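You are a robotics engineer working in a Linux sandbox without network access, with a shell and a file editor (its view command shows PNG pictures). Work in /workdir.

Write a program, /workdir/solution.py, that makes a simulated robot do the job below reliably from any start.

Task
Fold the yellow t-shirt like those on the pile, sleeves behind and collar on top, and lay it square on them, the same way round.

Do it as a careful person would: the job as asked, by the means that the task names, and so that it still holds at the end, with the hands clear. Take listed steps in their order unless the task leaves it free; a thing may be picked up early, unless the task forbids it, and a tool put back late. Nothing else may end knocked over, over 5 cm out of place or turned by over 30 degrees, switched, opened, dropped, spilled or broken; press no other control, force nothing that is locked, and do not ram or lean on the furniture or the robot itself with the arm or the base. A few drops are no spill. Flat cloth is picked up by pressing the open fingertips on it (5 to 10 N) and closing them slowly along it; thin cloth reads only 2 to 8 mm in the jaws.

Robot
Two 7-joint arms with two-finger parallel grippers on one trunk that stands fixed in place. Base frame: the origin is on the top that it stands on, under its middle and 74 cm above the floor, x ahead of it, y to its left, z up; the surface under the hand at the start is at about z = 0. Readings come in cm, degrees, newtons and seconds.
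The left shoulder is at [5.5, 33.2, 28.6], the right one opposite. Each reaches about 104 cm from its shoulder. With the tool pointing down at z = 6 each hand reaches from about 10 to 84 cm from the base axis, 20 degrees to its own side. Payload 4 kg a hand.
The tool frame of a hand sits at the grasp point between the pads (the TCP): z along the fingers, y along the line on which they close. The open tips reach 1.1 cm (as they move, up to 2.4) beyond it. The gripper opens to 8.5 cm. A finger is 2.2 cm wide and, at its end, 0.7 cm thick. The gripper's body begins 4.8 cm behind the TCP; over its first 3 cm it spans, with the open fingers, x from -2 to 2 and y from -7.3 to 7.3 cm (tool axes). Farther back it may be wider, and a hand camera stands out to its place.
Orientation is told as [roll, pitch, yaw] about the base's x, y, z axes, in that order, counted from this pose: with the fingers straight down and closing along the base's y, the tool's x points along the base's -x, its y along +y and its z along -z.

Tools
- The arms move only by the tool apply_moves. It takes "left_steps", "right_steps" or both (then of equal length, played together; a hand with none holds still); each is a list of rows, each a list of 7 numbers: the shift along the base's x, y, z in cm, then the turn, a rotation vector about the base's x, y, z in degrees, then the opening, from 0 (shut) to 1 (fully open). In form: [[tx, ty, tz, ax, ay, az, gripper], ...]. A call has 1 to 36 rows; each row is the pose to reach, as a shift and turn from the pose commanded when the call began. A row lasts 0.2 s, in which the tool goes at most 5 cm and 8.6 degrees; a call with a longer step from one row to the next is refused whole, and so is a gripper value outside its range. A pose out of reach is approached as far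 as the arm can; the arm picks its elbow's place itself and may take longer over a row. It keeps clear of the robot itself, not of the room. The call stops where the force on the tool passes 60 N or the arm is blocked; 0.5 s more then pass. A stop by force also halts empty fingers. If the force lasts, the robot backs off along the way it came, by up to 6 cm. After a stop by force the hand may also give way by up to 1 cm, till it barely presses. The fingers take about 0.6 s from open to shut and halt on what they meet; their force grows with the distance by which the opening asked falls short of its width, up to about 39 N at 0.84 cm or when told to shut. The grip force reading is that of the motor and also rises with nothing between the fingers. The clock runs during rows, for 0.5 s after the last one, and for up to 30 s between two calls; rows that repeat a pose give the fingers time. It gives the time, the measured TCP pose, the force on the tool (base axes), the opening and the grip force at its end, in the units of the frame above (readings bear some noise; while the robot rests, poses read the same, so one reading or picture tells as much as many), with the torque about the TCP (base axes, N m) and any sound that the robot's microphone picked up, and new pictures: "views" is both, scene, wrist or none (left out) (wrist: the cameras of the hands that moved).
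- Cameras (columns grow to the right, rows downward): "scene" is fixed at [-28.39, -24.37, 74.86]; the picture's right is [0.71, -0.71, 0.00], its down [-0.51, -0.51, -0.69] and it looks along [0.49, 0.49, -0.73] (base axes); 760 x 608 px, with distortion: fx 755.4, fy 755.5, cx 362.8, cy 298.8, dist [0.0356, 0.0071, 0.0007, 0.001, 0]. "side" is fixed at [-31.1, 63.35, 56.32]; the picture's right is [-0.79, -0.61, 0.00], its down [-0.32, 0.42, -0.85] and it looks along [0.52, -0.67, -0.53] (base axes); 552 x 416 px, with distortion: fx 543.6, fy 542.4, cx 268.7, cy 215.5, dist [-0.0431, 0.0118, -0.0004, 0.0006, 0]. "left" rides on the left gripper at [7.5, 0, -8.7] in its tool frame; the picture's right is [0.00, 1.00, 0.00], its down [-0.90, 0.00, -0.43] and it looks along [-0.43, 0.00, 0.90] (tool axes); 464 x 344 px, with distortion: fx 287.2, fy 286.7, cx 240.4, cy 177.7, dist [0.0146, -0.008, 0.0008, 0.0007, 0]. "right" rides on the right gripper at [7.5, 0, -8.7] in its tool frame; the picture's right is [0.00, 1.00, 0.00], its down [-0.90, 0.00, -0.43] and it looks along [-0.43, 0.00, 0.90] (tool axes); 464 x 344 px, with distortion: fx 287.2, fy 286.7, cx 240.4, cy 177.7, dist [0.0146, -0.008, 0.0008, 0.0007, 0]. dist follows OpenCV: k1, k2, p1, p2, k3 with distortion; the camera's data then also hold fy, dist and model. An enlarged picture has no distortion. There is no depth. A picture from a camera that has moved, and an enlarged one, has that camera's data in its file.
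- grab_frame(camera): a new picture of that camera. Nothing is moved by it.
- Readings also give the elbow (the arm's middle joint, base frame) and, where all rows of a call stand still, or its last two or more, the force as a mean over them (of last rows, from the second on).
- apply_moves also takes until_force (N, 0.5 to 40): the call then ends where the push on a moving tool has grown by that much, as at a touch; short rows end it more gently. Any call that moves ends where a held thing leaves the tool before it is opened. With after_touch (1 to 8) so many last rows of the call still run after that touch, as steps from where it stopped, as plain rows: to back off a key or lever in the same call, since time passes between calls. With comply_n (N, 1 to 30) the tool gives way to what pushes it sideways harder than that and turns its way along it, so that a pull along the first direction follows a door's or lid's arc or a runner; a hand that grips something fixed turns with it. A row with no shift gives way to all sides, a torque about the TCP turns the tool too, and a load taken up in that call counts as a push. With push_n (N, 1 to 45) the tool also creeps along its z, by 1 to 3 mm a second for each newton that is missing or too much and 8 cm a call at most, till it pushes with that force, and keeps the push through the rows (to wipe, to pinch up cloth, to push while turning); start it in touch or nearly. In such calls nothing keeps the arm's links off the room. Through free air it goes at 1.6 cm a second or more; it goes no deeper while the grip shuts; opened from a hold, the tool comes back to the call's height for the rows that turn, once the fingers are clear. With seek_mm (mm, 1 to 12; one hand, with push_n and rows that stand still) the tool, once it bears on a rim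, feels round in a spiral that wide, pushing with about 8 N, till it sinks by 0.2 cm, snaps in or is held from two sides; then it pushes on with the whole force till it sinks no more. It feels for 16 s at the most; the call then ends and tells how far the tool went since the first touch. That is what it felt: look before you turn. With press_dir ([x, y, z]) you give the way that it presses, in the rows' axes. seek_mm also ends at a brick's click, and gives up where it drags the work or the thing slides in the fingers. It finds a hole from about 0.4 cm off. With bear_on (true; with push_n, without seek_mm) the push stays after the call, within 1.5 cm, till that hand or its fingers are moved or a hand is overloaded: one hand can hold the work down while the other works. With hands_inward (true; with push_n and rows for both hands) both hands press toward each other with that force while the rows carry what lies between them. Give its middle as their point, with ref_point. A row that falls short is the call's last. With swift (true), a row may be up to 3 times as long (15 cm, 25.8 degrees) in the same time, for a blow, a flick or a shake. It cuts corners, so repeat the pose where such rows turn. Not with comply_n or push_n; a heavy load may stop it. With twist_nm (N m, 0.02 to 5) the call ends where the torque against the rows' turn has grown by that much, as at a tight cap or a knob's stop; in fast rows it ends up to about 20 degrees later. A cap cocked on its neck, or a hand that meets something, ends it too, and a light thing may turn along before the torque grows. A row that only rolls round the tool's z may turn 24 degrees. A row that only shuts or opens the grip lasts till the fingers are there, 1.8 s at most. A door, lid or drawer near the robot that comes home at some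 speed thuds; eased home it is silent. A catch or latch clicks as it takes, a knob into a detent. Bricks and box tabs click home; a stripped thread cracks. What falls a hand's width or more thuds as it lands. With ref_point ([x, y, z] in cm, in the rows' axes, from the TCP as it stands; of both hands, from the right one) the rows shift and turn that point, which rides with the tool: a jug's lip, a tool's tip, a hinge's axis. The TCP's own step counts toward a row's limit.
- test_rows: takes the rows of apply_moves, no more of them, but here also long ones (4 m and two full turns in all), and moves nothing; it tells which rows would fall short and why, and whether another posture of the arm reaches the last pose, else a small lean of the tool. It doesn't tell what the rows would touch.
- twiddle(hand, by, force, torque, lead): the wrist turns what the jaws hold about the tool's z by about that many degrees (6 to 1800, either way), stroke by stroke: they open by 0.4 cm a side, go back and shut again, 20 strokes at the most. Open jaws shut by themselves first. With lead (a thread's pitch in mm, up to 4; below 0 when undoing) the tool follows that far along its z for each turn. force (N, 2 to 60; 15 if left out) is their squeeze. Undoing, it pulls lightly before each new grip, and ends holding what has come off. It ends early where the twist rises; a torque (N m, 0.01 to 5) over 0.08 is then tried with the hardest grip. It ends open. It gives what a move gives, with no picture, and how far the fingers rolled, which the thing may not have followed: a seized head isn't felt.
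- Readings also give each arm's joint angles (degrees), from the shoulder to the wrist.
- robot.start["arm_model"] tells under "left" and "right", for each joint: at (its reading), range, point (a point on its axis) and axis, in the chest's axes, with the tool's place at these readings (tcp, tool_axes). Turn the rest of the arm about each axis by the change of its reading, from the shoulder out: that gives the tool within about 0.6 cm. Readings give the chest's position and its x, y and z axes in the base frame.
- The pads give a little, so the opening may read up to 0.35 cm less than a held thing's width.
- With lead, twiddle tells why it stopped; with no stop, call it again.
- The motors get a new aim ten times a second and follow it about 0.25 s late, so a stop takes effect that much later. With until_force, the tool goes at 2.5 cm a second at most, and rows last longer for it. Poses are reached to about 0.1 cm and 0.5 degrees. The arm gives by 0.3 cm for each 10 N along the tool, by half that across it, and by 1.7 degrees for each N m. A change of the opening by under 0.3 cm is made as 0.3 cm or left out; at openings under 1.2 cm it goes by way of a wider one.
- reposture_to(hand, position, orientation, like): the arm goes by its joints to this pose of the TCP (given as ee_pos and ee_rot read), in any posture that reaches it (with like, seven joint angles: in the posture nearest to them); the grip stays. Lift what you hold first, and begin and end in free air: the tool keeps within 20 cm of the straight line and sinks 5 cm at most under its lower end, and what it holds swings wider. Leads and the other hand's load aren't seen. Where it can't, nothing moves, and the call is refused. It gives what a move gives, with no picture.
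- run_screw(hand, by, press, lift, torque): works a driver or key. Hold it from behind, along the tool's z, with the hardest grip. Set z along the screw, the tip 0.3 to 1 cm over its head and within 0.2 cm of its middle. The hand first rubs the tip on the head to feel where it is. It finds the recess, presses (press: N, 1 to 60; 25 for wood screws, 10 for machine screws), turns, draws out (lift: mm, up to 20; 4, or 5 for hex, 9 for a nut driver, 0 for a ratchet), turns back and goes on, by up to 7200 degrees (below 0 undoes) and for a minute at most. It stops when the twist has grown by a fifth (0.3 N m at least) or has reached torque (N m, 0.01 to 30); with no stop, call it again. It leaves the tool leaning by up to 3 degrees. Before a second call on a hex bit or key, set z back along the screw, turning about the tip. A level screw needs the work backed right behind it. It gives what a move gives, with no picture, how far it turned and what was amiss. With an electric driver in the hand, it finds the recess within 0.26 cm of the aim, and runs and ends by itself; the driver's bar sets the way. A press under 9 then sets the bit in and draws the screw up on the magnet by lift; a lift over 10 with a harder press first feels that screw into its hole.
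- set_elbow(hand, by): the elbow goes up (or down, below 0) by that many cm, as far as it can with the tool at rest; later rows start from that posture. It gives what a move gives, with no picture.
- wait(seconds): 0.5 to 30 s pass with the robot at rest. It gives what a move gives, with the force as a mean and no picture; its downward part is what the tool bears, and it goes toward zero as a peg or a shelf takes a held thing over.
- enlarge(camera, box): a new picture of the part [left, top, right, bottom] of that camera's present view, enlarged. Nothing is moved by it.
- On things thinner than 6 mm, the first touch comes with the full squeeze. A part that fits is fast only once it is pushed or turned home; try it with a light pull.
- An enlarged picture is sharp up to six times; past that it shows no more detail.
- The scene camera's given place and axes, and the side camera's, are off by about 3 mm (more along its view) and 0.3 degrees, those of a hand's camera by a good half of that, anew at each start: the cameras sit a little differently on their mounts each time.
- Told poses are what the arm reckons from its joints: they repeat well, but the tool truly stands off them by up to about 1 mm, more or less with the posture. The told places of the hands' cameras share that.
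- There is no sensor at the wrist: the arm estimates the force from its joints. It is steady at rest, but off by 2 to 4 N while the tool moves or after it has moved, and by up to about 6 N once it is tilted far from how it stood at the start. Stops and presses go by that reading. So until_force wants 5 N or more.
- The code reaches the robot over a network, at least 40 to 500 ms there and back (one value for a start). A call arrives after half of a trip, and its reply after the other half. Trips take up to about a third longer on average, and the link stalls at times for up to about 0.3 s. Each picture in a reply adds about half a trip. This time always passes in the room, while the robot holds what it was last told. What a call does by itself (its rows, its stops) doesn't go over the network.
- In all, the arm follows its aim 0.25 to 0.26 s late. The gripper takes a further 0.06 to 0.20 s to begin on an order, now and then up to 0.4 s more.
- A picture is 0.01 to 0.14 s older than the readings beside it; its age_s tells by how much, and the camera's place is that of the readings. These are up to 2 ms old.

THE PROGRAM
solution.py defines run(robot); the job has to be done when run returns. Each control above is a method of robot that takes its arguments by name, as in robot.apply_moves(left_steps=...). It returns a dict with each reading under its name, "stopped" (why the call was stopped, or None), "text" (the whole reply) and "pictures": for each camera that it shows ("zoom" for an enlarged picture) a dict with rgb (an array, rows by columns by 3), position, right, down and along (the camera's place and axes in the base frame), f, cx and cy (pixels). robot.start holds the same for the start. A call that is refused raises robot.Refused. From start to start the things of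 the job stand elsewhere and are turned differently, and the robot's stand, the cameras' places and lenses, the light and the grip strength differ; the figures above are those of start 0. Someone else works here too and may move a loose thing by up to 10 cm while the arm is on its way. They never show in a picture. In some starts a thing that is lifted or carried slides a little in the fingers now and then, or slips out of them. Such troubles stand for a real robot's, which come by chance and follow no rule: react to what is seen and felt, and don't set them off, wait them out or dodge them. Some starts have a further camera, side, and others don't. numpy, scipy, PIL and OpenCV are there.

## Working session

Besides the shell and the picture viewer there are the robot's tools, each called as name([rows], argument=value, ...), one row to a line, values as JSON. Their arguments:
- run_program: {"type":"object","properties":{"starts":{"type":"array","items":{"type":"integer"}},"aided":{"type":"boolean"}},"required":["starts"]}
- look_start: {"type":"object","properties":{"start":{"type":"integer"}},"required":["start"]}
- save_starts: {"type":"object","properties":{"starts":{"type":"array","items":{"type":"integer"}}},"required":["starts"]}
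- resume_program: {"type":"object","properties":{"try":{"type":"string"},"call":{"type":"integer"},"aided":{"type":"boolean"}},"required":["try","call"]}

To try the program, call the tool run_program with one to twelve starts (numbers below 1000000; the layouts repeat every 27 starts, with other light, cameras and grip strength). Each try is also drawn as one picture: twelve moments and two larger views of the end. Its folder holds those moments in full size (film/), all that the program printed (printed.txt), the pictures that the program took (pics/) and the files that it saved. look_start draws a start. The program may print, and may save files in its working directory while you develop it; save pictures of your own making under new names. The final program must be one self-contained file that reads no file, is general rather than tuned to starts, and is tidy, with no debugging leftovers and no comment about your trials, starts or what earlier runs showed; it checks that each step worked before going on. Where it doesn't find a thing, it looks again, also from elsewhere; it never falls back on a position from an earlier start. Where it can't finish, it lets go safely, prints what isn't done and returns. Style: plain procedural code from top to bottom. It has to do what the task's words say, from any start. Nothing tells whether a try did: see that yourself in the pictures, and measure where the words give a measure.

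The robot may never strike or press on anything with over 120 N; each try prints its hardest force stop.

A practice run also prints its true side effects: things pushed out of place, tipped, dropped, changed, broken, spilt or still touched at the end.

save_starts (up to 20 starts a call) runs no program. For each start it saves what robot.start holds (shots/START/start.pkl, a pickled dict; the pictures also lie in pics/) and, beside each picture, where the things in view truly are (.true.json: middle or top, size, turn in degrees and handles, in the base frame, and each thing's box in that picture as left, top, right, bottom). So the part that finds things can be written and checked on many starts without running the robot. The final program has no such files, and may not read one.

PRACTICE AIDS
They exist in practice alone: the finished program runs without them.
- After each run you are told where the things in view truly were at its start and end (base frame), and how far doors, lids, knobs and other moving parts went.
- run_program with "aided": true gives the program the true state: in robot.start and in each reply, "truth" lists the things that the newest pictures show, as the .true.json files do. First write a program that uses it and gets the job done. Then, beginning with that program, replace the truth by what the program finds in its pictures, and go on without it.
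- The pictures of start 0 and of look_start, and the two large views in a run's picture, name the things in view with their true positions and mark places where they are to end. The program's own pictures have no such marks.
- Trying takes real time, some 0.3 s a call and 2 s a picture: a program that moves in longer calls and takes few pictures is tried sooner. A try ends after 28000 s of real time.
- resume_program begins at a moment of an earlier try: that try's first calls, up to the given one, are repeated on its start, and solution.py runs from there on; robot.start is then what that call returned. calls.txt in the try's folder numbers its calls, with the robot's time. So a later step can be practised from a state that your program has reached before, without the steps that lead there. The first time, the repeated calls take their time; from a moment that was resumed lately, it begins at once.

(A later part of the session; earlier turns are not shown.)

View /workdir/dev/m_a0.png

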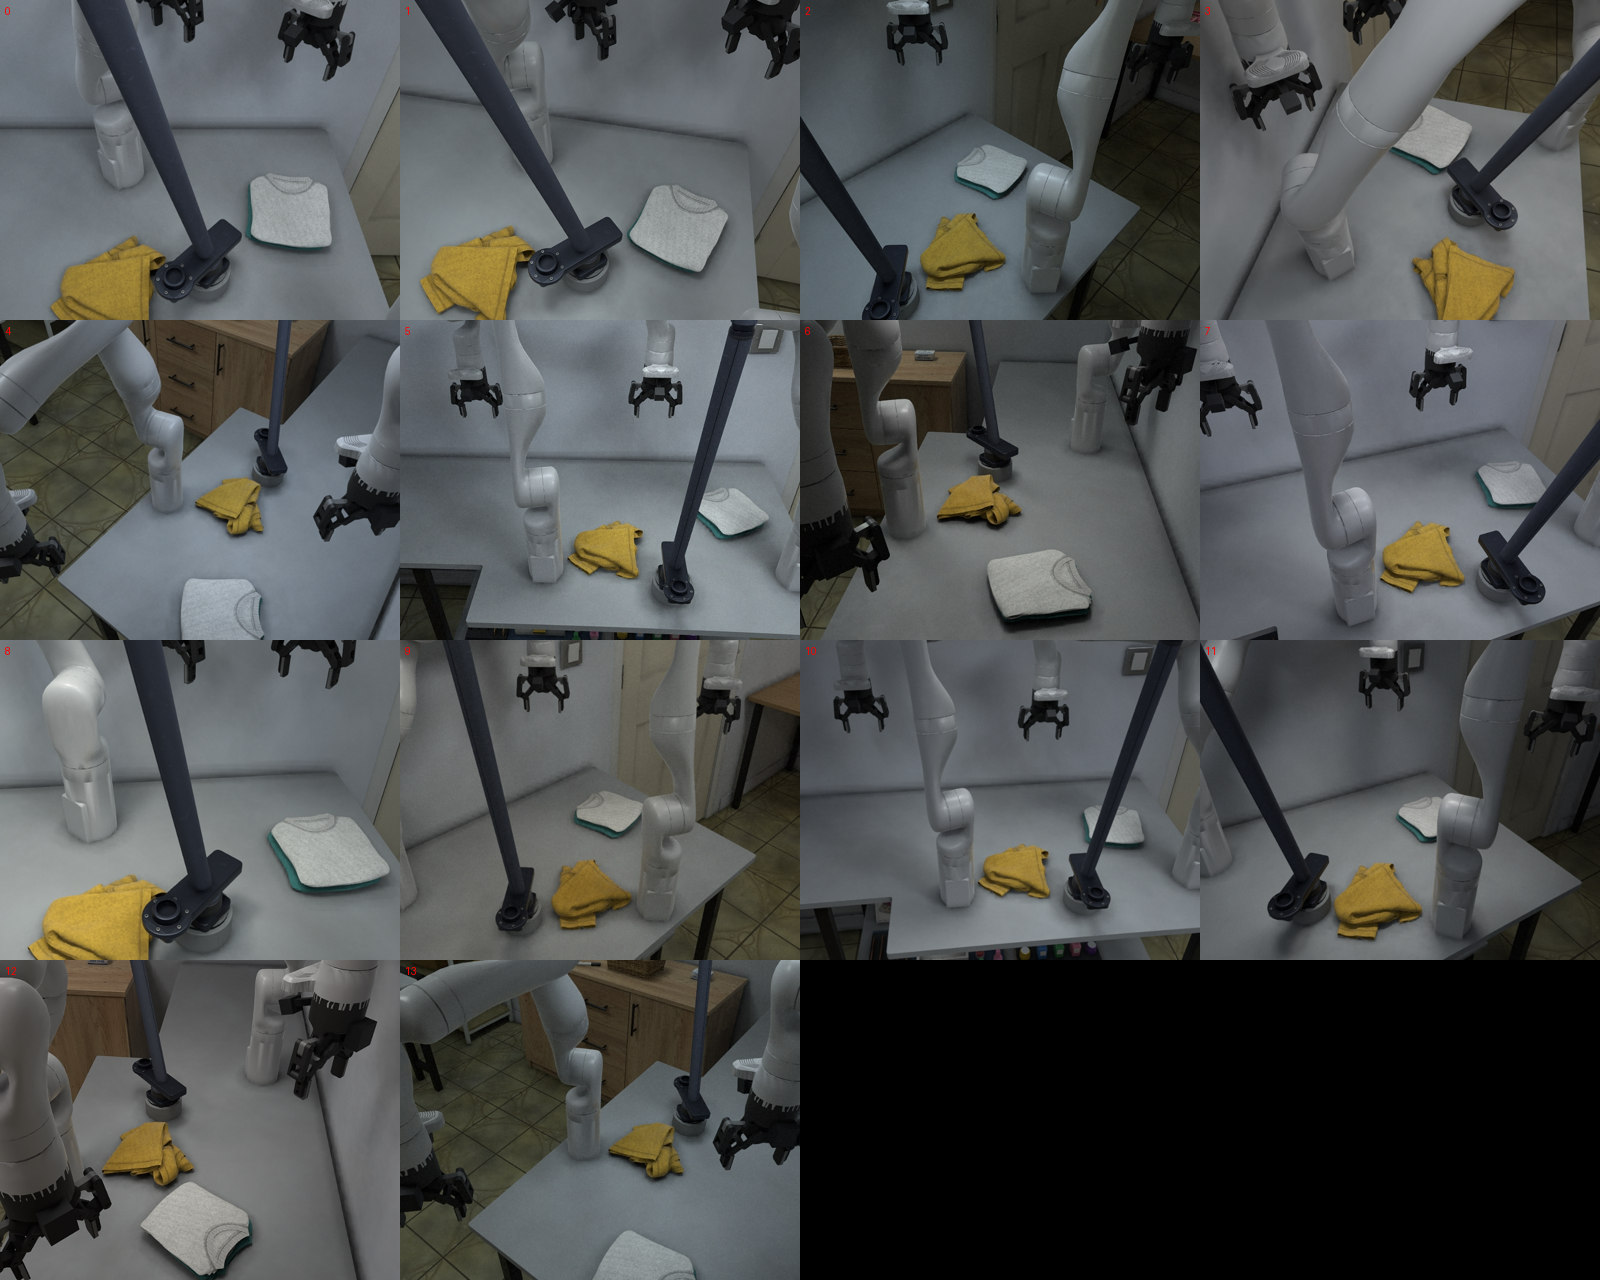

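View /workdir/dev/m_a1.png

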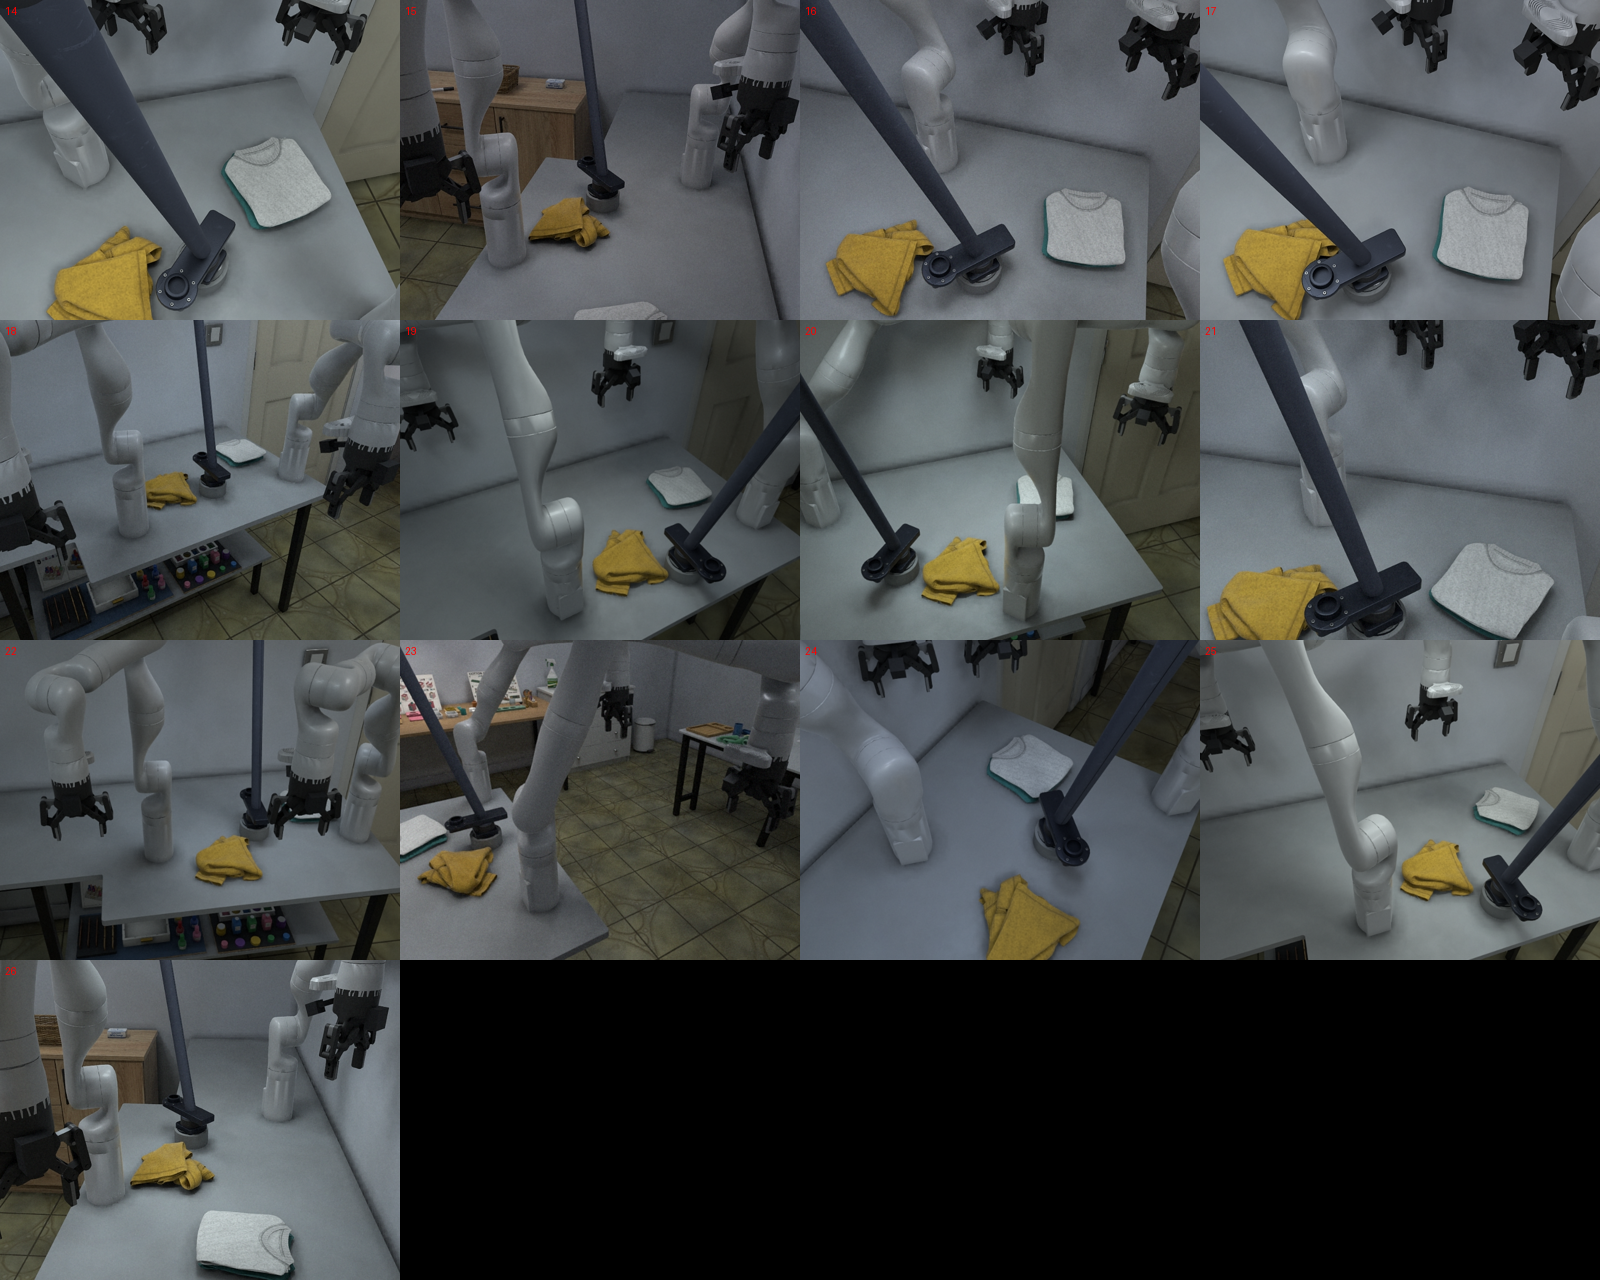

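```bash
cd /workdir; python3 -c "
import pickle,json,glob
import numpy as np
for i in range(27):
    s=pickle.load(open(f'shots/{i}/start.pkl','rb'))
    T={}
    for f in glob.glob(f'shots/{i}/pics/*.true.json'):
        for t in json.load(open(f))['things']: T[t['name']]=t
    y=T['yellow t-shirt']; w=T.get('folded white t-shirt',{}); 
    print(i,'Y',y['centre'],'open',y['lies_open'],'neck',y['neck'],'W',w.get('centre'),w.get('yaw'),w.get('size'),'L',s['left_ee_pos'],s['left_ee_rot'],'R',s['right_ee_pos'],s['right_ee_rot'],'scene',s['pictures']['scene']['position'],list(s['pictures']), [k for k in T if 'shirt' not in k])
    print('    ',s['chest position'],s['chest axes'], s['arm_model']['left']['point'][0], s['arm_model']['right']['point'][0], y['own_corners'])
"
python3 -c "
from PIL import Image, ImageDraw
for cam,nm in (('left','l'),('right','r')):
    M=Image.new('RGB',(6*280,5*208))
    for i in range(27):
        im=Image.open(f'shots/{i}/pics/000_{cam}.png').convert('RGB').resize((280,208))
        ImageDraw.Draw(im).text((5,5),str(i),fill=(255,0,0)); M.paste(im,(280*(i%6),208*(i//6)))
    M.save(f'dev/m_{nm}.png')
"
```

```text
0 Y [-14.4, 10.9, 2.3] open 0.24 neck [-4.3, 16.0, 1.4] W [24.2, -2.7, 3.0] -53.0 [18.0, 19.9, 2.0] L [21.62, 30.8, 34.07] [-0.1, 0.0, 0.1] R [36.91, 7.47, 28.96] [0.0, 0.0, 0.0] scene [-28.39 -24.37  74.86] ['scene', 'right', 'left', 'side'] []
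     [0.0, -0.02, 28.58] [[1.0, 0.0, 0.0], [0.0, 1.0, 0.0], [0.0, 0.0, 1.0]] [6.0, 33.0, -12.83] [6.0, -33.0, -12.83] [[-19.4, 3.3, 0.2], [-10.3, 4.0, 1.5], [-4.3, 8.4, 1.1], [-23.9, 15.8, 0.1]]
1 Y [-18.1, 10.8, 2.3] open 0.24 neck [-8.2, 16.2, 1.4] W [22.4, -3.3, 3.0] -63.0 [18.0, 19.9, 2.0] L [21.7, 30.76, 29.26] [0.0, 0.0, 0.0] R [37.48, 2.79, 35.68] [0.0, 0.0, 0.1] scene [-20.46 -32.98  79.23] ['scene', 'right', 'left', 'side'] []
     [-0.01, -0.01, 28.58] [[1.0, 0.0, 0.0], [0.0, 1.0, 0.0], [0.0, 0.0, 1.0]] [6.0, 33.0, -12.83] [6.0, -33.0, -12.83] [[-22.9, 3.1, 0.2], [-13.8, 4.0, 1.5], [-7.9, 8.7, 1.1], [-27.8, 15.4, 0.1]]
2 Y [12.6, -12.8, 2.3] open 0.24 neck [23.1, -8.9, 1.4] W [41.9, -21.6, 3.0] -34.0 [18.0, 19.9, 2.0] L [45.83, -3.59, 36.32] [0.0, 0.0, 0.0] R [41.38, -62.82, 32.85] [0.0, 0.0, 0.0] scene [-43.03 -20.27  78.75] ['scene', 'right', 'left', 'side'] []
     [-0.0, 0.01, 28.6] [[1.0, 0.0, 0.0], [0.0, 1.0, 0.0], [0.0, 0.0, 1.0]] [6.0, 33.0, -12.83] [6.0, -33.0, -12.83] [[6.7, -19.7, 0.2], [15.9, -20.2, 1.5], [22.4, -16.4, 1.1], [3.7, -6.8, 0.1]]
3 Y [-14.7, 13.8, 2.3] open 0.24 neck [-4.2, 17.9, 1.4] W [22.4, -3.6, 3.0] -65.0 [18.0, 19.9, 2.0] L [21.99, 30.51, 30.16] [-0.1, -0.1, 0.0] R [37.52, 2.83, 27.37] [0.0, 0.0, 0.0] scene [-28.17  38.29  80.6 ] ['scene', 'right', 'left', 'side'] []
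     [0.01, 0.01, 28.59] [[1.0, 0.0, 0.0], [0.0, 1.0, 0.0], [0.0, 0.0, 1.0]] [6.0, 33.0, -12.83] [6.0, -33.0, -12.83] [[-20.4, 6.7, 0.2], [-11.2, 6.5, 1.5], [-4.8, 10.4, 1.1], [-23.7, 19.6, 0.1]]
4 Y [10.9, -12.7, 2.3] open 0.24 neck [21.2, -8.3, 1.4] W [43.1, -23.8, 3.0] -11.0 [18.0, 19.9, 2.0] L [45.82, -3.45, 36.39] [0.0, 0.0, 0.1] R [39.65, -61.69, 25.42] [0.0, 0.0, 0.0] scene [ 79.53 -36.52  92.34] ['scene', 'right', 'left', 'side'] []
     [-0.01, 0.0, 28.59] [[1.0, 0.0, 0.0], [0.0, 1.0, 0.0], [0.0, 0.0, 1.0]] [6.0, 33.0, -12.83] [6.0, -33.0, -12.83] [[5.4, -20.0, 0.2], [14.5, -19.9, 1.5], [20.8, -15.8, 1.1], [1.7, -7.2, 0.1]]
5 Y [13.5, 16.2, 2.3] open 0.24 neck [24.2, 12.7, 1.4] W [29.8, -20.4, 3.0] -63.0 [18.0, 19.9, 2.0] L [40.65, 55.44, 28.61] [0.0, 0.0, 0.0] R [37.39, 4.11, 31.47] [0.0, 0.0, 0.0] scene [-74.5   17.03  92.04] ['scene', 'right', 'left', 'side'] []
     [0.01, -0.0, 28.58] [[1.0, 0.0, 0.0], [0.0, 1.0, 0.0], [0.0, 0.0, 1.0]] [6.0, 33.0, -12.83] [6.0, -33.0, -12.83] [[4.6, 14.3, 0.2], [11.5, 8.3, 1.5], [18.9, 7.3, 1.1], [10.0, 26.3, 0.1]]
6 Y [9.9, -13.3, 2.3] open 0.24 neck [19.9, -8.1, 1.4] W [41.2, -22.5, 3.0] -26.0 [18.0, 19.9, 2.0] L [45.92, -2.46, 36.05] [0.0, 0.0, 0.0] R [42.62, -60.94, 25.5] [0.0, -0.1, 0.0] scene [ 85.83 -70.5   67.66] ['scene', 'right', 'left', 'side'] []
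     [0.01, -0.0, 28.58] [[1.0, 0.0, 0.0], [0.0, 1.0, 0.0], [0.0, 0.0, 1.0]] [6.0, 33.0, -12.83] [6.0, -33.0, -12.83] [[5.0, -21.0, 0.2], [14.1, -20.2, 1.5], [20.1, -15.7, 1.1], [0.3, -8.6, 0.1]]
7 Y [13.1, 14.3, 2.3] open 0.24 neck [23.5, 10.0, 1.4] W [28.7, -22.3, 3.0] -103.0 [18.0, 19.9, 2.0] L [36.5, 50.89, 33.15] [0.0, 0.0, 0.1] R [37.62, 0.91, 29.12] [0.1, -0.1, 0.1] scene [-39.44  40.49  76.47] ['scene', 'right', 'left', 'side'] []
     [0.01, -0.02, 28.58] [[1.0, 0.0004, 0.0], [-0.0004, 1.0, 0.0], [0.0, 0.0, 1.0]] [6.0, 33.0, -12.83] [6.0, -33.0, -12.83] [[4.1, 13.2, 0.2], [10.5, 6.7, 1.5], [17.9, 5.1, 1.1], [10.5, 24.7, 0.1]]
8 Y [-10.2, 11.3, 2.3] open 0.24 neck [0.3, 15.2, 1.4] W [28.2, -8.2, 3.0] -41.0 [18.0, 19.9, 2.0] L [25.24, 27.94, 29.34] [0.0, 0.0, 0.0] R [37.22, 5.27, 30.43] [0.0, 0.0, 0.0] scene [-37.36 -27.4   59.32] ['scene', 'right', 'left', 'side'] []
     [-0.01, 0.01, 28.58] [[1.0, 0.0, 0.0], [0.0, 1.0, 0.0], [0.0, 0.0, 1.0]] [6.0, 33.0, -12.83] [6.0, -33.0, -12.83] [[-16.1, 4.4, 0.2], [-7.0, 4.0, 1.5], [-0.5, 7.7, 1.1], [-19.2, 17.3, 0.1]]
9 Y [8.5, -14.7, 2.3] open 0.24 neck [18.2, -9.1, 1.4] W [43.6, -20.8, 3.0] -31.0 [18.0, 19.9, 2.0] L [45.96, -1.32, 36.29] [0.0, 0.0, 0.0] R [41.16, -47.75, 33.08] [0.0, 0.0, 0.0] scene [-72.84 -19.75  85.81] ['scene', 'right', 'left', 'side'] []
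     [-0.01, 0.01, 28.58] [[1.0, 0.0, 0.0], [0.0, 1.0, 0.0], [0.0, 0.0, 1.0]] [6.0, 33.0, -12.83] [6.0, -33.0, -12.83] [[3.9, -22.5, 0.2], [12.9, -21.4, 1.5], [18.7, -16.6, 1.1], [-1.4, -10.4, 0.1]]
10 Y [12.3, 15.6, 2.3] open 0.24 neck [22.8, 11.6, 1.4] W [28.9, -18.3, 3.0] -101.0 [18.0, 19.9, 2.0] L [40.86, 56.98, 34.41] [0.0, 0.0, 0.1] R [37.25, 5.2, 31.04] [0.1, 0.0, 0.0] scene [-78.92  33.25  89.82] ['scene', 'right', 'left', 'side'] []
     [0.01, -0.01, 28.59] [[1.0, 0.0004, 0.0], [-0.0004, 1.0, 0.0], [0.0, 0.0, 1.0]] [6.0, 33.0, -12.83] [6.0, -33.0, -12.83] [[3.3, 14.3, 0.2], [9.9, 7.9, 1.5], [17.3, 6.5, 1.1], [9.5, 26.0, 0.1]]
11 Y [5.7, -13.9, 2.3] open 0.24 neck [15.2, -7.9, 1.4] W [42.2, -21.5, 3.0] -42.0 [18.0, 19.9, 2.0] L [45.68, -4.99, 36.31] [0.0, 0.0, 0.0] R [37.65, -50.63, 31.19] [0.0, 0.0, 0.0] scene [-45.46 -33.89  64.75] ['scene', 'right', 'left', 'side'] []
     [-0.01, 0.0, 28.6] [[1.0, 0.0, 0.0], [0.0, 1.0, 0.0], [0.0, 0.0, 1.0]] [6.0, 33.0, -12.83] [6.0, -33.0, -12.83] [[1.5, -21.9, 0.2], [10.5, -20.4, 1.5], [16.0, -15.4, 1.1], [-4.3, -10.0, 0.1]]
12 Y [12.7, -13.3, 2.3] open 0.24 neck [23.0, -8.9, 1.4] W [36.6, -18.2, 3.0] -77.0 [18.0, 19.9, 2.0] L [46.01, -1.05, 36.34] [-0.1, -0.1, 0.1] R [42.41, -46.11, 29.24] [0.0, 0.2, 0.0] scene [ 76.3  -52.68  76.31] ['scene', 'right', 'left', 'side'] []
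     [0.02, 0.01, 28.58] [[1.0, 0.0, 0.0], [0.0, 1.0, 0.0], [0.0, 0.0, 1.0]] [6.0, 33.0, -12.83] [6.0, -33.0, -12.83] [[7.2, -20.6, 0.2], [16.3, -20.5, 1.5], [22.6, -16.4, 1.1], [3.4, -7.9, 0.1]]
13 Y [9.5, -13.9, 2.3] open 0.24 neck [19.3, -8.4, 1.4] W [47.4, -24.7, 3.0] -39.0 [18.0, 19.9, 2.0] L [45.22, -8.17, 33.76] [0.1, 0.0, -0.1] R [46.77, -62.41, 29.9] [0.0, 0.0, 0.0] scene [ 90.53 -41.99  85.85] ['scene', 'right', 'left', 'side'] []
     [0.01, -0.01, 28.58] [[1.0, 0.0, 0.0], [0.0, 1.0, 0.0], [0.0, 0.0, 1.0]] [6.0, 33.0, -12.83] [6.0, -33.0, -12.83] [[4.9, -21.7, 0.2], [13.9, -20.6, 1.5], [19.7, -15.9, 1.1], [-0.3, -9.5, 0.1]]
14 Y [-11.8, 12.6, 2.3] open 0.24 neck [-1.2, 16.4, 1.4] W [24.1, -3.2, 3.0] -33.0 [18.0, 19.9, 2.0] L [22.65, 30.05, 25.88] [0.0, -0.1, -0.1] R [37.62, 0.59, 26.45] [0.0, 0.0, 0.0] scene [-25.12 -13.16  81.92] ['scene', 'right', 'left', 'side'] []
     [0.01, -0.01, 28.57] [[1.0, 0.0, 0.0], [0.0, 1.0, 0.0], [0.0, 0.0, 1.0]] [6.0, 33.0, -12.83] [6.0, -33.0, -12.83] [[-17.7, 5.7, 0.2], [-8.5, 5.2, 1.5], [-2.0, 9.0, 1.1], [-20.7, 18.6, 0.1]]
15 Y [4.6, -13.9, 2.3] open 0.24 neck [14.1, -7.9, 1.4] W [43.3, -24.2, 3.0] -24.0 [18.0, 19.9, 2.0] L [45.94, -1.04, 36.31] [-0.1, 0.1, 0.0] R [34.27, -52.53, 35.47] [0.0, -0.1, 0.0] scene [ 83.81 -58.2   69.03] ['scene', 'right', 'left', 'side'] []
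     [-0.02, 0.0, 28.57] [[1.0, 0.0, 0.0], [0.0, 1.0, 0.0], [0.0, 0.0, 1.0]] [6.0, 33.0, -12.83] [6.0, -33.0, -12.83] [[0.4, -22.0, 0.2], [9.4, -20.4, 1.5], [14.9, -15.3, 1.1], [-5.4, -10.0, 0.1]]
16 Y [-17.2, 12.2, 2.3] open 0.24 neck [-7.1, 17.2, 1.4] W [25.9, -2.5, 3.0] -36.0 [18.0, 19.9, 2.0] L [25.39, 27.77, 28.47] [0.0, 0.0, 0.0] R [37.52, 2.88, 35.57] [-0.1, 0.0, -0.1] scene [-15.56 -32.9   80.24] ['scene', 'right', 'left', 'side'] []
     [-0.0, 0.0, 28.58] [[1.0, 0.0, 0.0], [0.0, 1.0, 0.0], [0.0, 0.0, 1.0]] [6.0, 33.0, -12.83] [6.0, -33.0, -12.83] [[-22.3, 4.6, 0.2], [-13.1, 5.2, 1.5], [-7.1, 9.7, 1.1], [-26.7, 17.1, 0.1]]
17 Y [-13.0, 10.9, 2.3] open 0.24 neck [-2.8, 15.6, 1.4] W [25.2, -3.1, 3.0] -42.0 [18.0, 19.9, 2.0] L [26.16, 27.03, 25.84] [0.0, 0.0, 0.0] R [37.41, 4.12, 31.76] [0.0, -0.1, 0.0] scene [-10.3  -28.45  82.56] ['scene', 'right', 'left', 'side'] []
     [0.01, -0.02, 28.57] [[1.0, 0.0, 0.0], [0.0, 1.0, 0.0], [0.0, 0.0, 1.0]] [6.0, 33.0, -12.83] [6.0, -33.0, -12.83] [[-18.3, 3.5, 0.2], [-9.1, 3.8, 1.5], [-3.0, 8.1, 1.1], [-22.4, 16.1, 0.1]]
18 Y [-6.9, -15.1, 2.3] open 0.24 neck [-17.0, -10.0, 1.4] W None None None L [54.29, -2.84, 29.21] [0.0, 0.0, -0.1] R [43.71, -61.18, 31.84] [0.0, 0.0, 0.1] scene [ 87.63 -58.06  69.44] ['scene', 'right', 'left', 'side'] []
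     [0.01, -0.0, 28.6] [[1.0, 0.0, 0.0], [0.0, 1.0, 0.0], [0.0, 0.0, 1.0]] [6.0, 33.0, -12.83] [6.0, -33.0, -12.83] [[2.1, -14.6, 0.2], [-3.8, -7.7, 1.5], [-11.0, -5.5, 1.1], [-5.2, -25.7, 0.1]]
19 Y [9.0, 13.5, 2.3] open 0.24 neck [19.7, 10.2, 1.4] W [27.6, -20.1, 3.0] -100.0 [18.0, 19.9, 2.0] L [47.35, 52.14, 29.94] [0.0, 0.0, 0.1] R [37.59, 1.59, 35.46] [0.1, 0.0, 0.0] scene [-38.29  47.66  77.43] ['scene', 'right', 'left', 'side'] []
     [0.02, 0.01, 28.56] [[1.0, 0.0004, 0.0], [-0.0004, 1.0, 0.0], [0.0, 0.0, 1.0]] [6.0, 33.0, -12.83] [6.0, -33.0, -12.83] [[0.1, 11.4, 0.2], [7.2, 5.6, 1.5], [14.6, 4.7, 1.1], [5.4, 23.6, 0.1]]
20 Y [6.8, -14.3, 2.3] open 0.24 neck [16.4, -8.5, 1.4] W [43.9, -24.0, 3.0] -65.0 [18.0, 19.9, 2.0] L [54.26, -2.33, 28.23] [0.1, 0.1, 0.1] R [40.72, -47.66, 34.71] [0.0, 0.0, 0.0] scene [-54.16 -55.83  96.6 ] ['scene', 'right', 'left', 'side'] []
     [-0.0, 0.01, 28.58] [[1.0, 0.0, 0.0], [0.0, 1.0, 0.0], [0.0, 0.0, 1.0]] [6.0, 33.0, -12.83] [6.0, -33.0, -12.83] [[2.3, -22.2, 0.2], [11.4, -20.9, 1.5], [17.0, -16.0, 1.1], [-3.1, -10.1, 0.1]]
21 Y [-13.1, 13.0, 2.3] open 0.24 neck [-2.7, 17.1, 1.4] W [22.0, -4.0, 3.0] -68.0 [18.0, 19.9, 2.0] L [25.07, 28.04, 34.71] [0.0, 0.0, 0.0] R [37.32, 4.99, 34.81] [0.1, -0.1, 0.0] scene [-21.91 -41.22  63.73] ['scene', 'right', 'left', 'side'] []
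     [0.0, 0.01, 28.57] [[1.0, 0.0, 0.0], [0.0, 1.0, 0.0], [0.0, 0.0, 1.0]] [6.0, 33.0, -12.83] [6.0, -33.0, -12.83] [[-18.8, 5.9, 0.2], [-9.6, 5.7, 1.5], [-3.3, 9.6, 1.1], [-22.2, 18.7, 0.1]]
22 Y [13.5, -12.7, 2.3] open 0.24 neck [2.4, -10.9, 1.4] W None None None L [45.66, -5.29, 36.37] [0.0, 0.0, 0.0] R [36.01, -51.41, 33.91] [-0.1, -0.1, -0.1] scene [113.97 -38.85  92.81] ['scene', 'right', 'left', 'side'] []
     [0.01, -0.01, 28.59] [[1.0, 0.0, 0.0], [0.0, 1.0, 0.0], [0.0, 0.0, 1.0]] [6.0, 33.0, -12.83] [6.0, -33.0, -12.83] [[22.0, -9.5, 0.2], [14.2, -4.6, 1.5], [6.7, -4.8, 1.1], [18.4, -22.2, 0.1]]
23 Y [-10.7, -12.5, 2.3] open 0.24 neck [-21.0, -8.1, 1.4] W None None None L [45.32, -7.64, 33.5] [0.0, 0.0, -0.1] R [44.09, -61.02, 28.7] [0.0, 0.0, 0.0] scene [-15.42 -96.57  64.97] ['scene', 'right', 'left', 'side'] []
     [-0.01, 0.0, 28.58] [[1.0, -0.0002, 0.0], [0.0002, 1.0, 0.0], [0.0, 0.0, 1.0]] [6.0, 33.0, -12.83] [6.0, -33.0, -12.83] [[-1.7, -11.5, 0.2], [-8.0, -4.9, 1.5], [-15.3, -3.2, 1.1], [-8.2, -23.0, 0.1]]
24 Y [-18.5, 13.4, 2.3] open 0.24 neck [-8.6, 18.7, 1.4] W [23.2, -0.1, 3.0] -55.0 [18.0, 19.9, 2.0] L [25.12, 28.0, 30.17] [-0.1, 0.0, 0.0] R [37.07, 6.24, 23.32] [0.0, 0.1, -0.1] scene [-41.53  23.65  78.22] ['scene', 'right', 'left', 'side'] []
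     [0.0, -0.01, 28.57] [[1.0, 0.0, 0.0], [0.0, 1.0, 0.0], [0.0, 0.0, 1.0]] [6.0, 33.0, -12.83] [6.0, -33.0, -12.83] [[-23.4, 5.7, 0.2], [-14.3, 6.5, 1.5], [-8.3, 11.2, 1.1], [-28.2, 18.0, 0.1]]
25 Y [14.9, 12.3, 2.3] open 0.24 neck [25.4, 8.2, 1.4] W [30.9, -21.8, 3.0] -51.0 [18.0, 19.9, 2.0] L [43.48, 61.32, 29.47] [-0.1, 0.0, 0.0] R [36.95, 6.67, 32.77] [0.1, 0.2, -0.1] scene [-41.8   44.32  80.01] ['scene', 'right', 'left', 'side'] []
     [-0.02, 0.01, 28.6] [[1.0, 0.0004, 0.0], [-0.0004, 1.0, 0.0], [0.0, 0.0, 1.0]] [6.0, 33.0, -12.83] [6.0, -33.0, -12.83] [[5.9, 11.0, 0.2], [12.5, 4.6, 1.5], [19.8, 3.1, 1.1], [12.1, 22.7, 0.1]]
26 Y [9.3, -14.6, 2.3] open 0.24 neck [19.3, -9.5, 1.4] W [41.3, -21.4, 3.0] -49.0 [18.0, 19.9, 2.0] L [45.94, -1.36, 36.35] [0.0, 0.0, 0.0] R [42.81, -61.83, 32.06] [0.0, 0.0, -0.1] scene [ 86.72 -75.39  65.16] ['scene', 'right', 'left', 'side'] []
     [-0.0, 0.01, 28.58] [[1.0, 0.0, 0.0], [0.0, 1.0, 0.0], [0.0, 0.0, 1.0]] [6.0, 33.0, -12.83] [6.0, -33.0, -12.83] [[4.3, -22.2, 0.2], [13.5, -21.6, 1.5], [19.4, -17.1, 1.1], [-0.3, -9.8, 0.1]]
```

View /workdir/dev/m_b0.png

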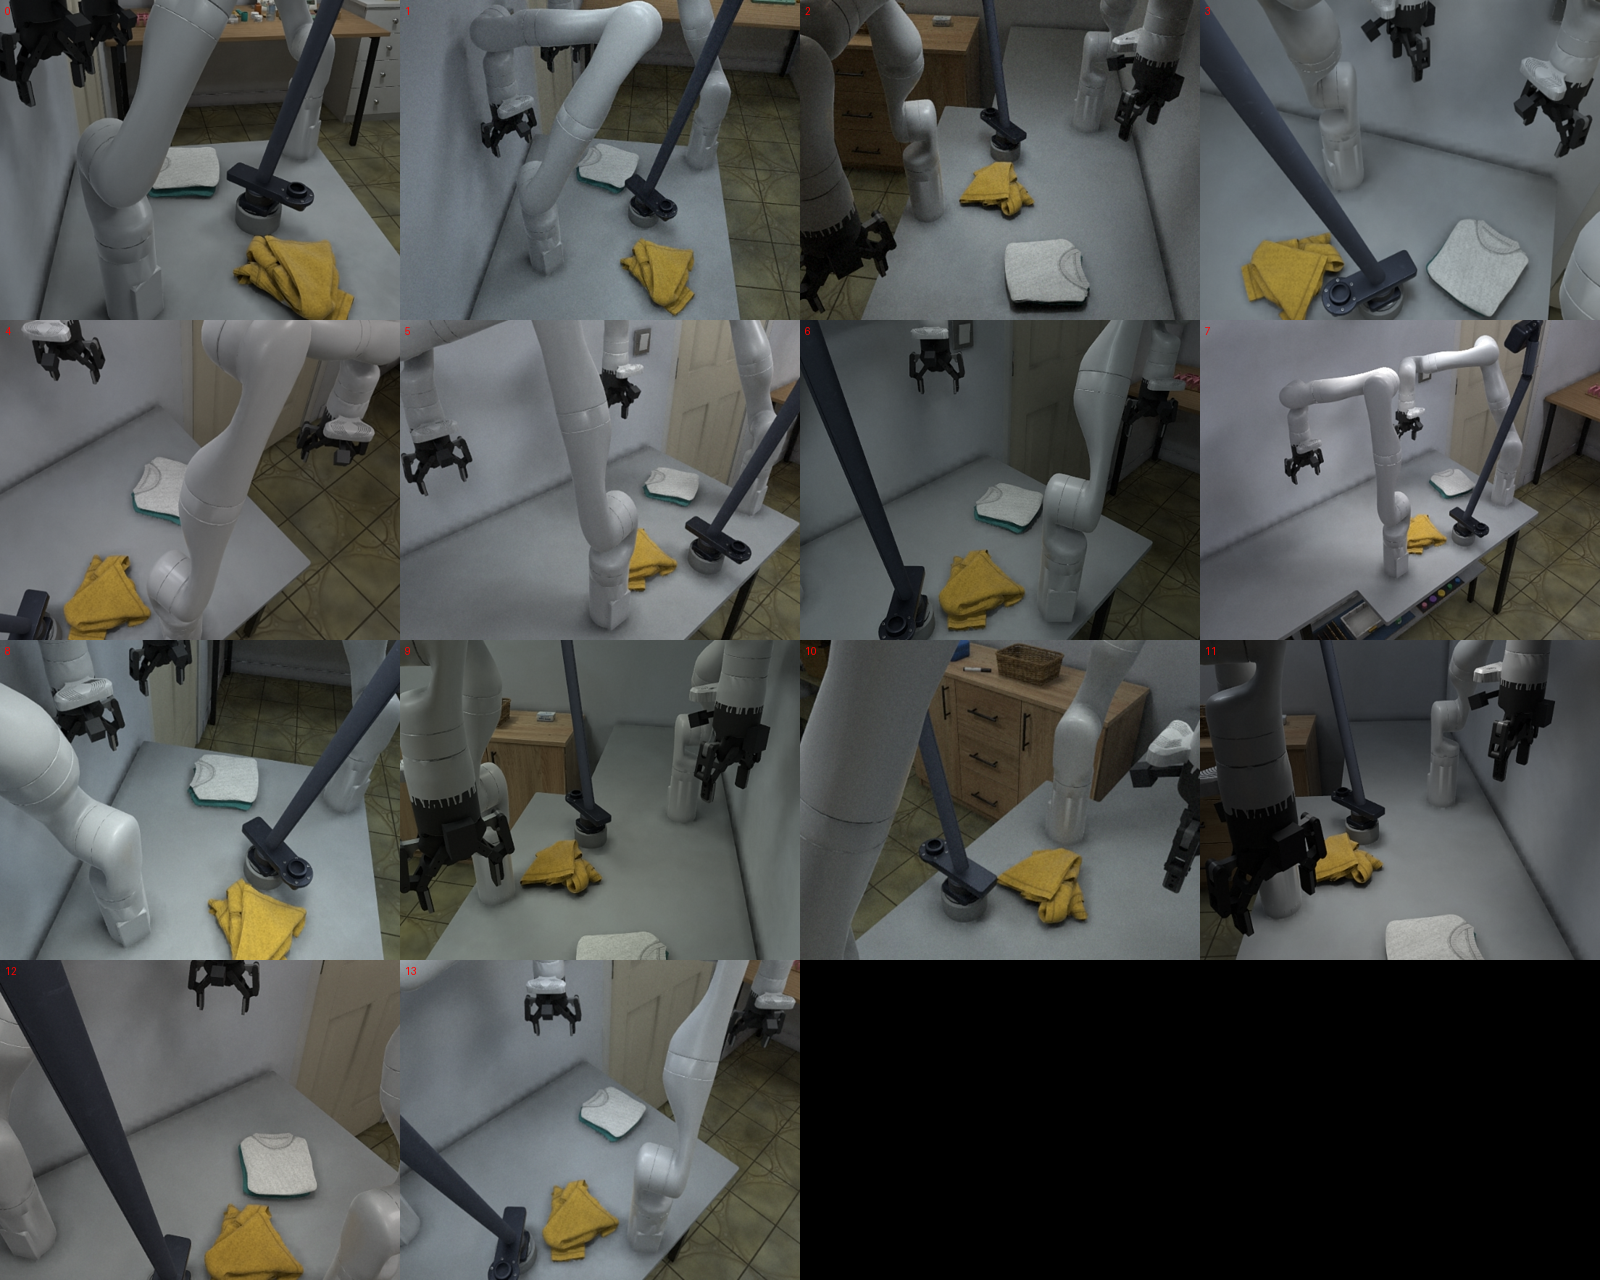

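look_start(start=22)

```text
t: 0.0
left_ee_pos: [45.66, -5.29, 36.37]
left_ee_rot: [0.0, 0.0, 0.0]
left_contact_force: [0.0, 0.0, 0.0]
left_ft_torque: [0.0, 0.0, 0.0]
left_opening: 8.51
left_finger_force: 0.0
left_joint angles: [38.8, 35.4, -12.1, 47.4, 7.0, 97.8, 132.2]
left_elbow: [25.2, 18.21, 63.0]
right_ee_pos: [36.01, -51.41, 33.91]
right_ee_rot: [-0.1, -0.1, -0.1]
right_contact_force: [0.0, 0.0, 0.0]
right_ft_torque: [0.0, 0.0, 0.0]
right_opening: 8.51
right_finger_force: 0.2
right_joint angles: [-4.5, 5.6, 30.6, 95.3, -2.9, 79.8, -144.7]
right_elbow: [10.4, -34.01, 70.39]
chest position: [0.01, -0.01, 28.59]
chest axes: [[1.0, 0.0, 0.0], [0.0, 1.0, 0.0], [0.0, 0.0, 1.0]]
pictures: runs/003_start22/pics/000_scene.png, runs/003_start22/pics/000_right.png, runs/003_start22/pics/000_left.png, runs/003_start22/pics/000_side.png
```

View /workdir/runs/003_start22/pics/000_scene.png

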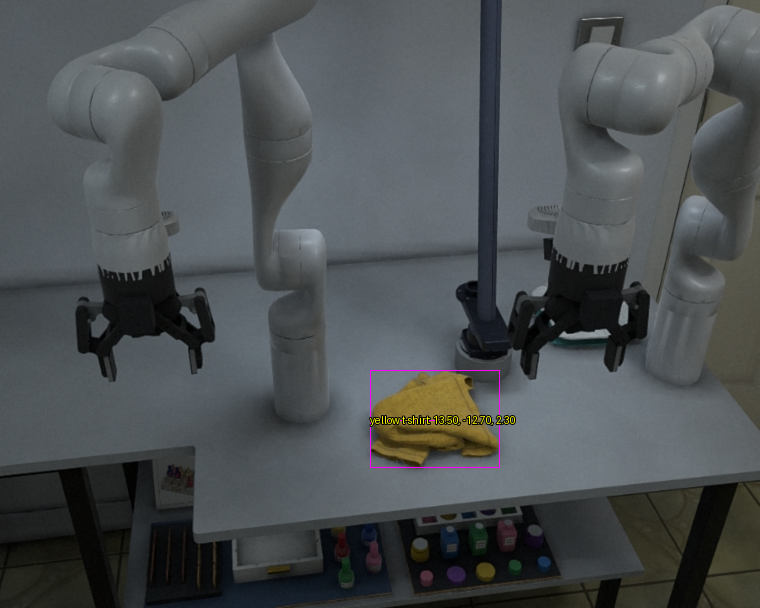

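View /workdir/shots/7/pics/000_side.png

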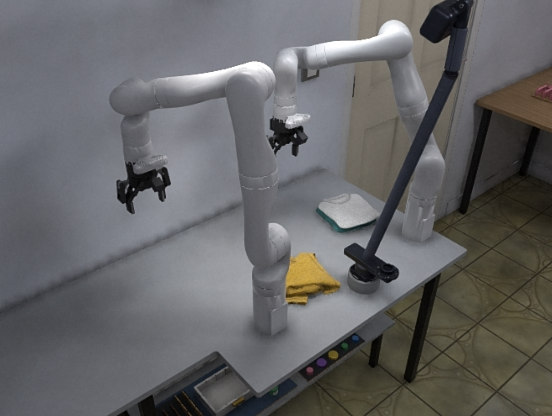

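```bash
cd /workdir; cat > dev/common.py <<'EOF'
import pickle, json, glob, numpy as np, cv2
def load(i): return pickle.load(open(f'/workdir/shots/{i}/start.pkl','rb'))
def truth(i):
    T={}
    for f in glob.glob(f'/workdir/shots/{i}/pics/*.true.json'):
        for t in json.load(open(f))['things']: T[t['name']]=t
    return T
def project(p, P):
    P=np.asarray(P,float); d=P-np.asarray(p['position'])
    z=d@np.asarray(p['along']); x=d@np.asarray(p['right'])/z; y=d@np.asarray(p['down'])/z
    k=p.get('dist')
    if k is not None:
        k1,k2,p1,p2,k3=k; r2=x*x+y*y; f=1+k1*r2+k2*r2*r2+k3*r2**3
        x,y=x*f+2*p1*x*y+p2*(r2+2*x*x), y*f+p1*(r2+2*y*y)+2*p2*x*y
        z=np.where(r2>2,-1,z)
    return np.stack([p['f']*x+p['cx'],p.get('fy',p['f'])*y+p['cy']],-1), z
def ortho(p,x0,x1,y0,y1,res=0.25,z=0):
    xs=np.arange(x1,x0,-res); ys=np.arange(y1,y0,-res)
    X,Y=np.meshgrid(xs,ys,indexing='ij')
    uv,d=project(p,np.stack([X,Y,np.full_like(X,z)],-1))
    uv[d<=0]=-10
    return cv2.remap(p['rgb'],uv[...,0].astype(np.float32),uv[...,1].astype(np.float32),cv2.INTER_LINEAR)
def loadpic(path):
    p=json.load(open(path.replace('.png','.json')))
    p['rgb']=cv2.imread(path)[...,::-1].copy()
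    for k in ('position','right','down','along'): p[k]=np.array(p[k])
    return p
EOF
python3 -c "
import sys; sys.path.insert(0,'dev')
from common import *
rows=[]
for i in (0,2,5,7,18,22,23,10):
    s=load(i); r=[]
    for c in ('scene','side'):
        o=ortho(s['pictures'][c],-100,100,-100,100,0.5)
        for P in ((0,0),(6,33),(6,-33)): cv2.circle(o,(int((100-P[1])*2),int((100-P[0])*2)),9,(255,0,0),1)
        for g in range(0,400,40):
            o[g,::4]=(0,255,0); o[::4,g]=(0,255,0)
        cv2.putText(o,str(i),(5,20),0,0.7,(255,0,0),2)
        r.append(o)
    rows.append(np.hstack(r))
M=np.vstack([np.hstack(rows[k:k+2]) for k in range(0,8,2)])
cv2.imwrite('dev/o.png',M[...,::-1])
"
```

```text
(no output)
```

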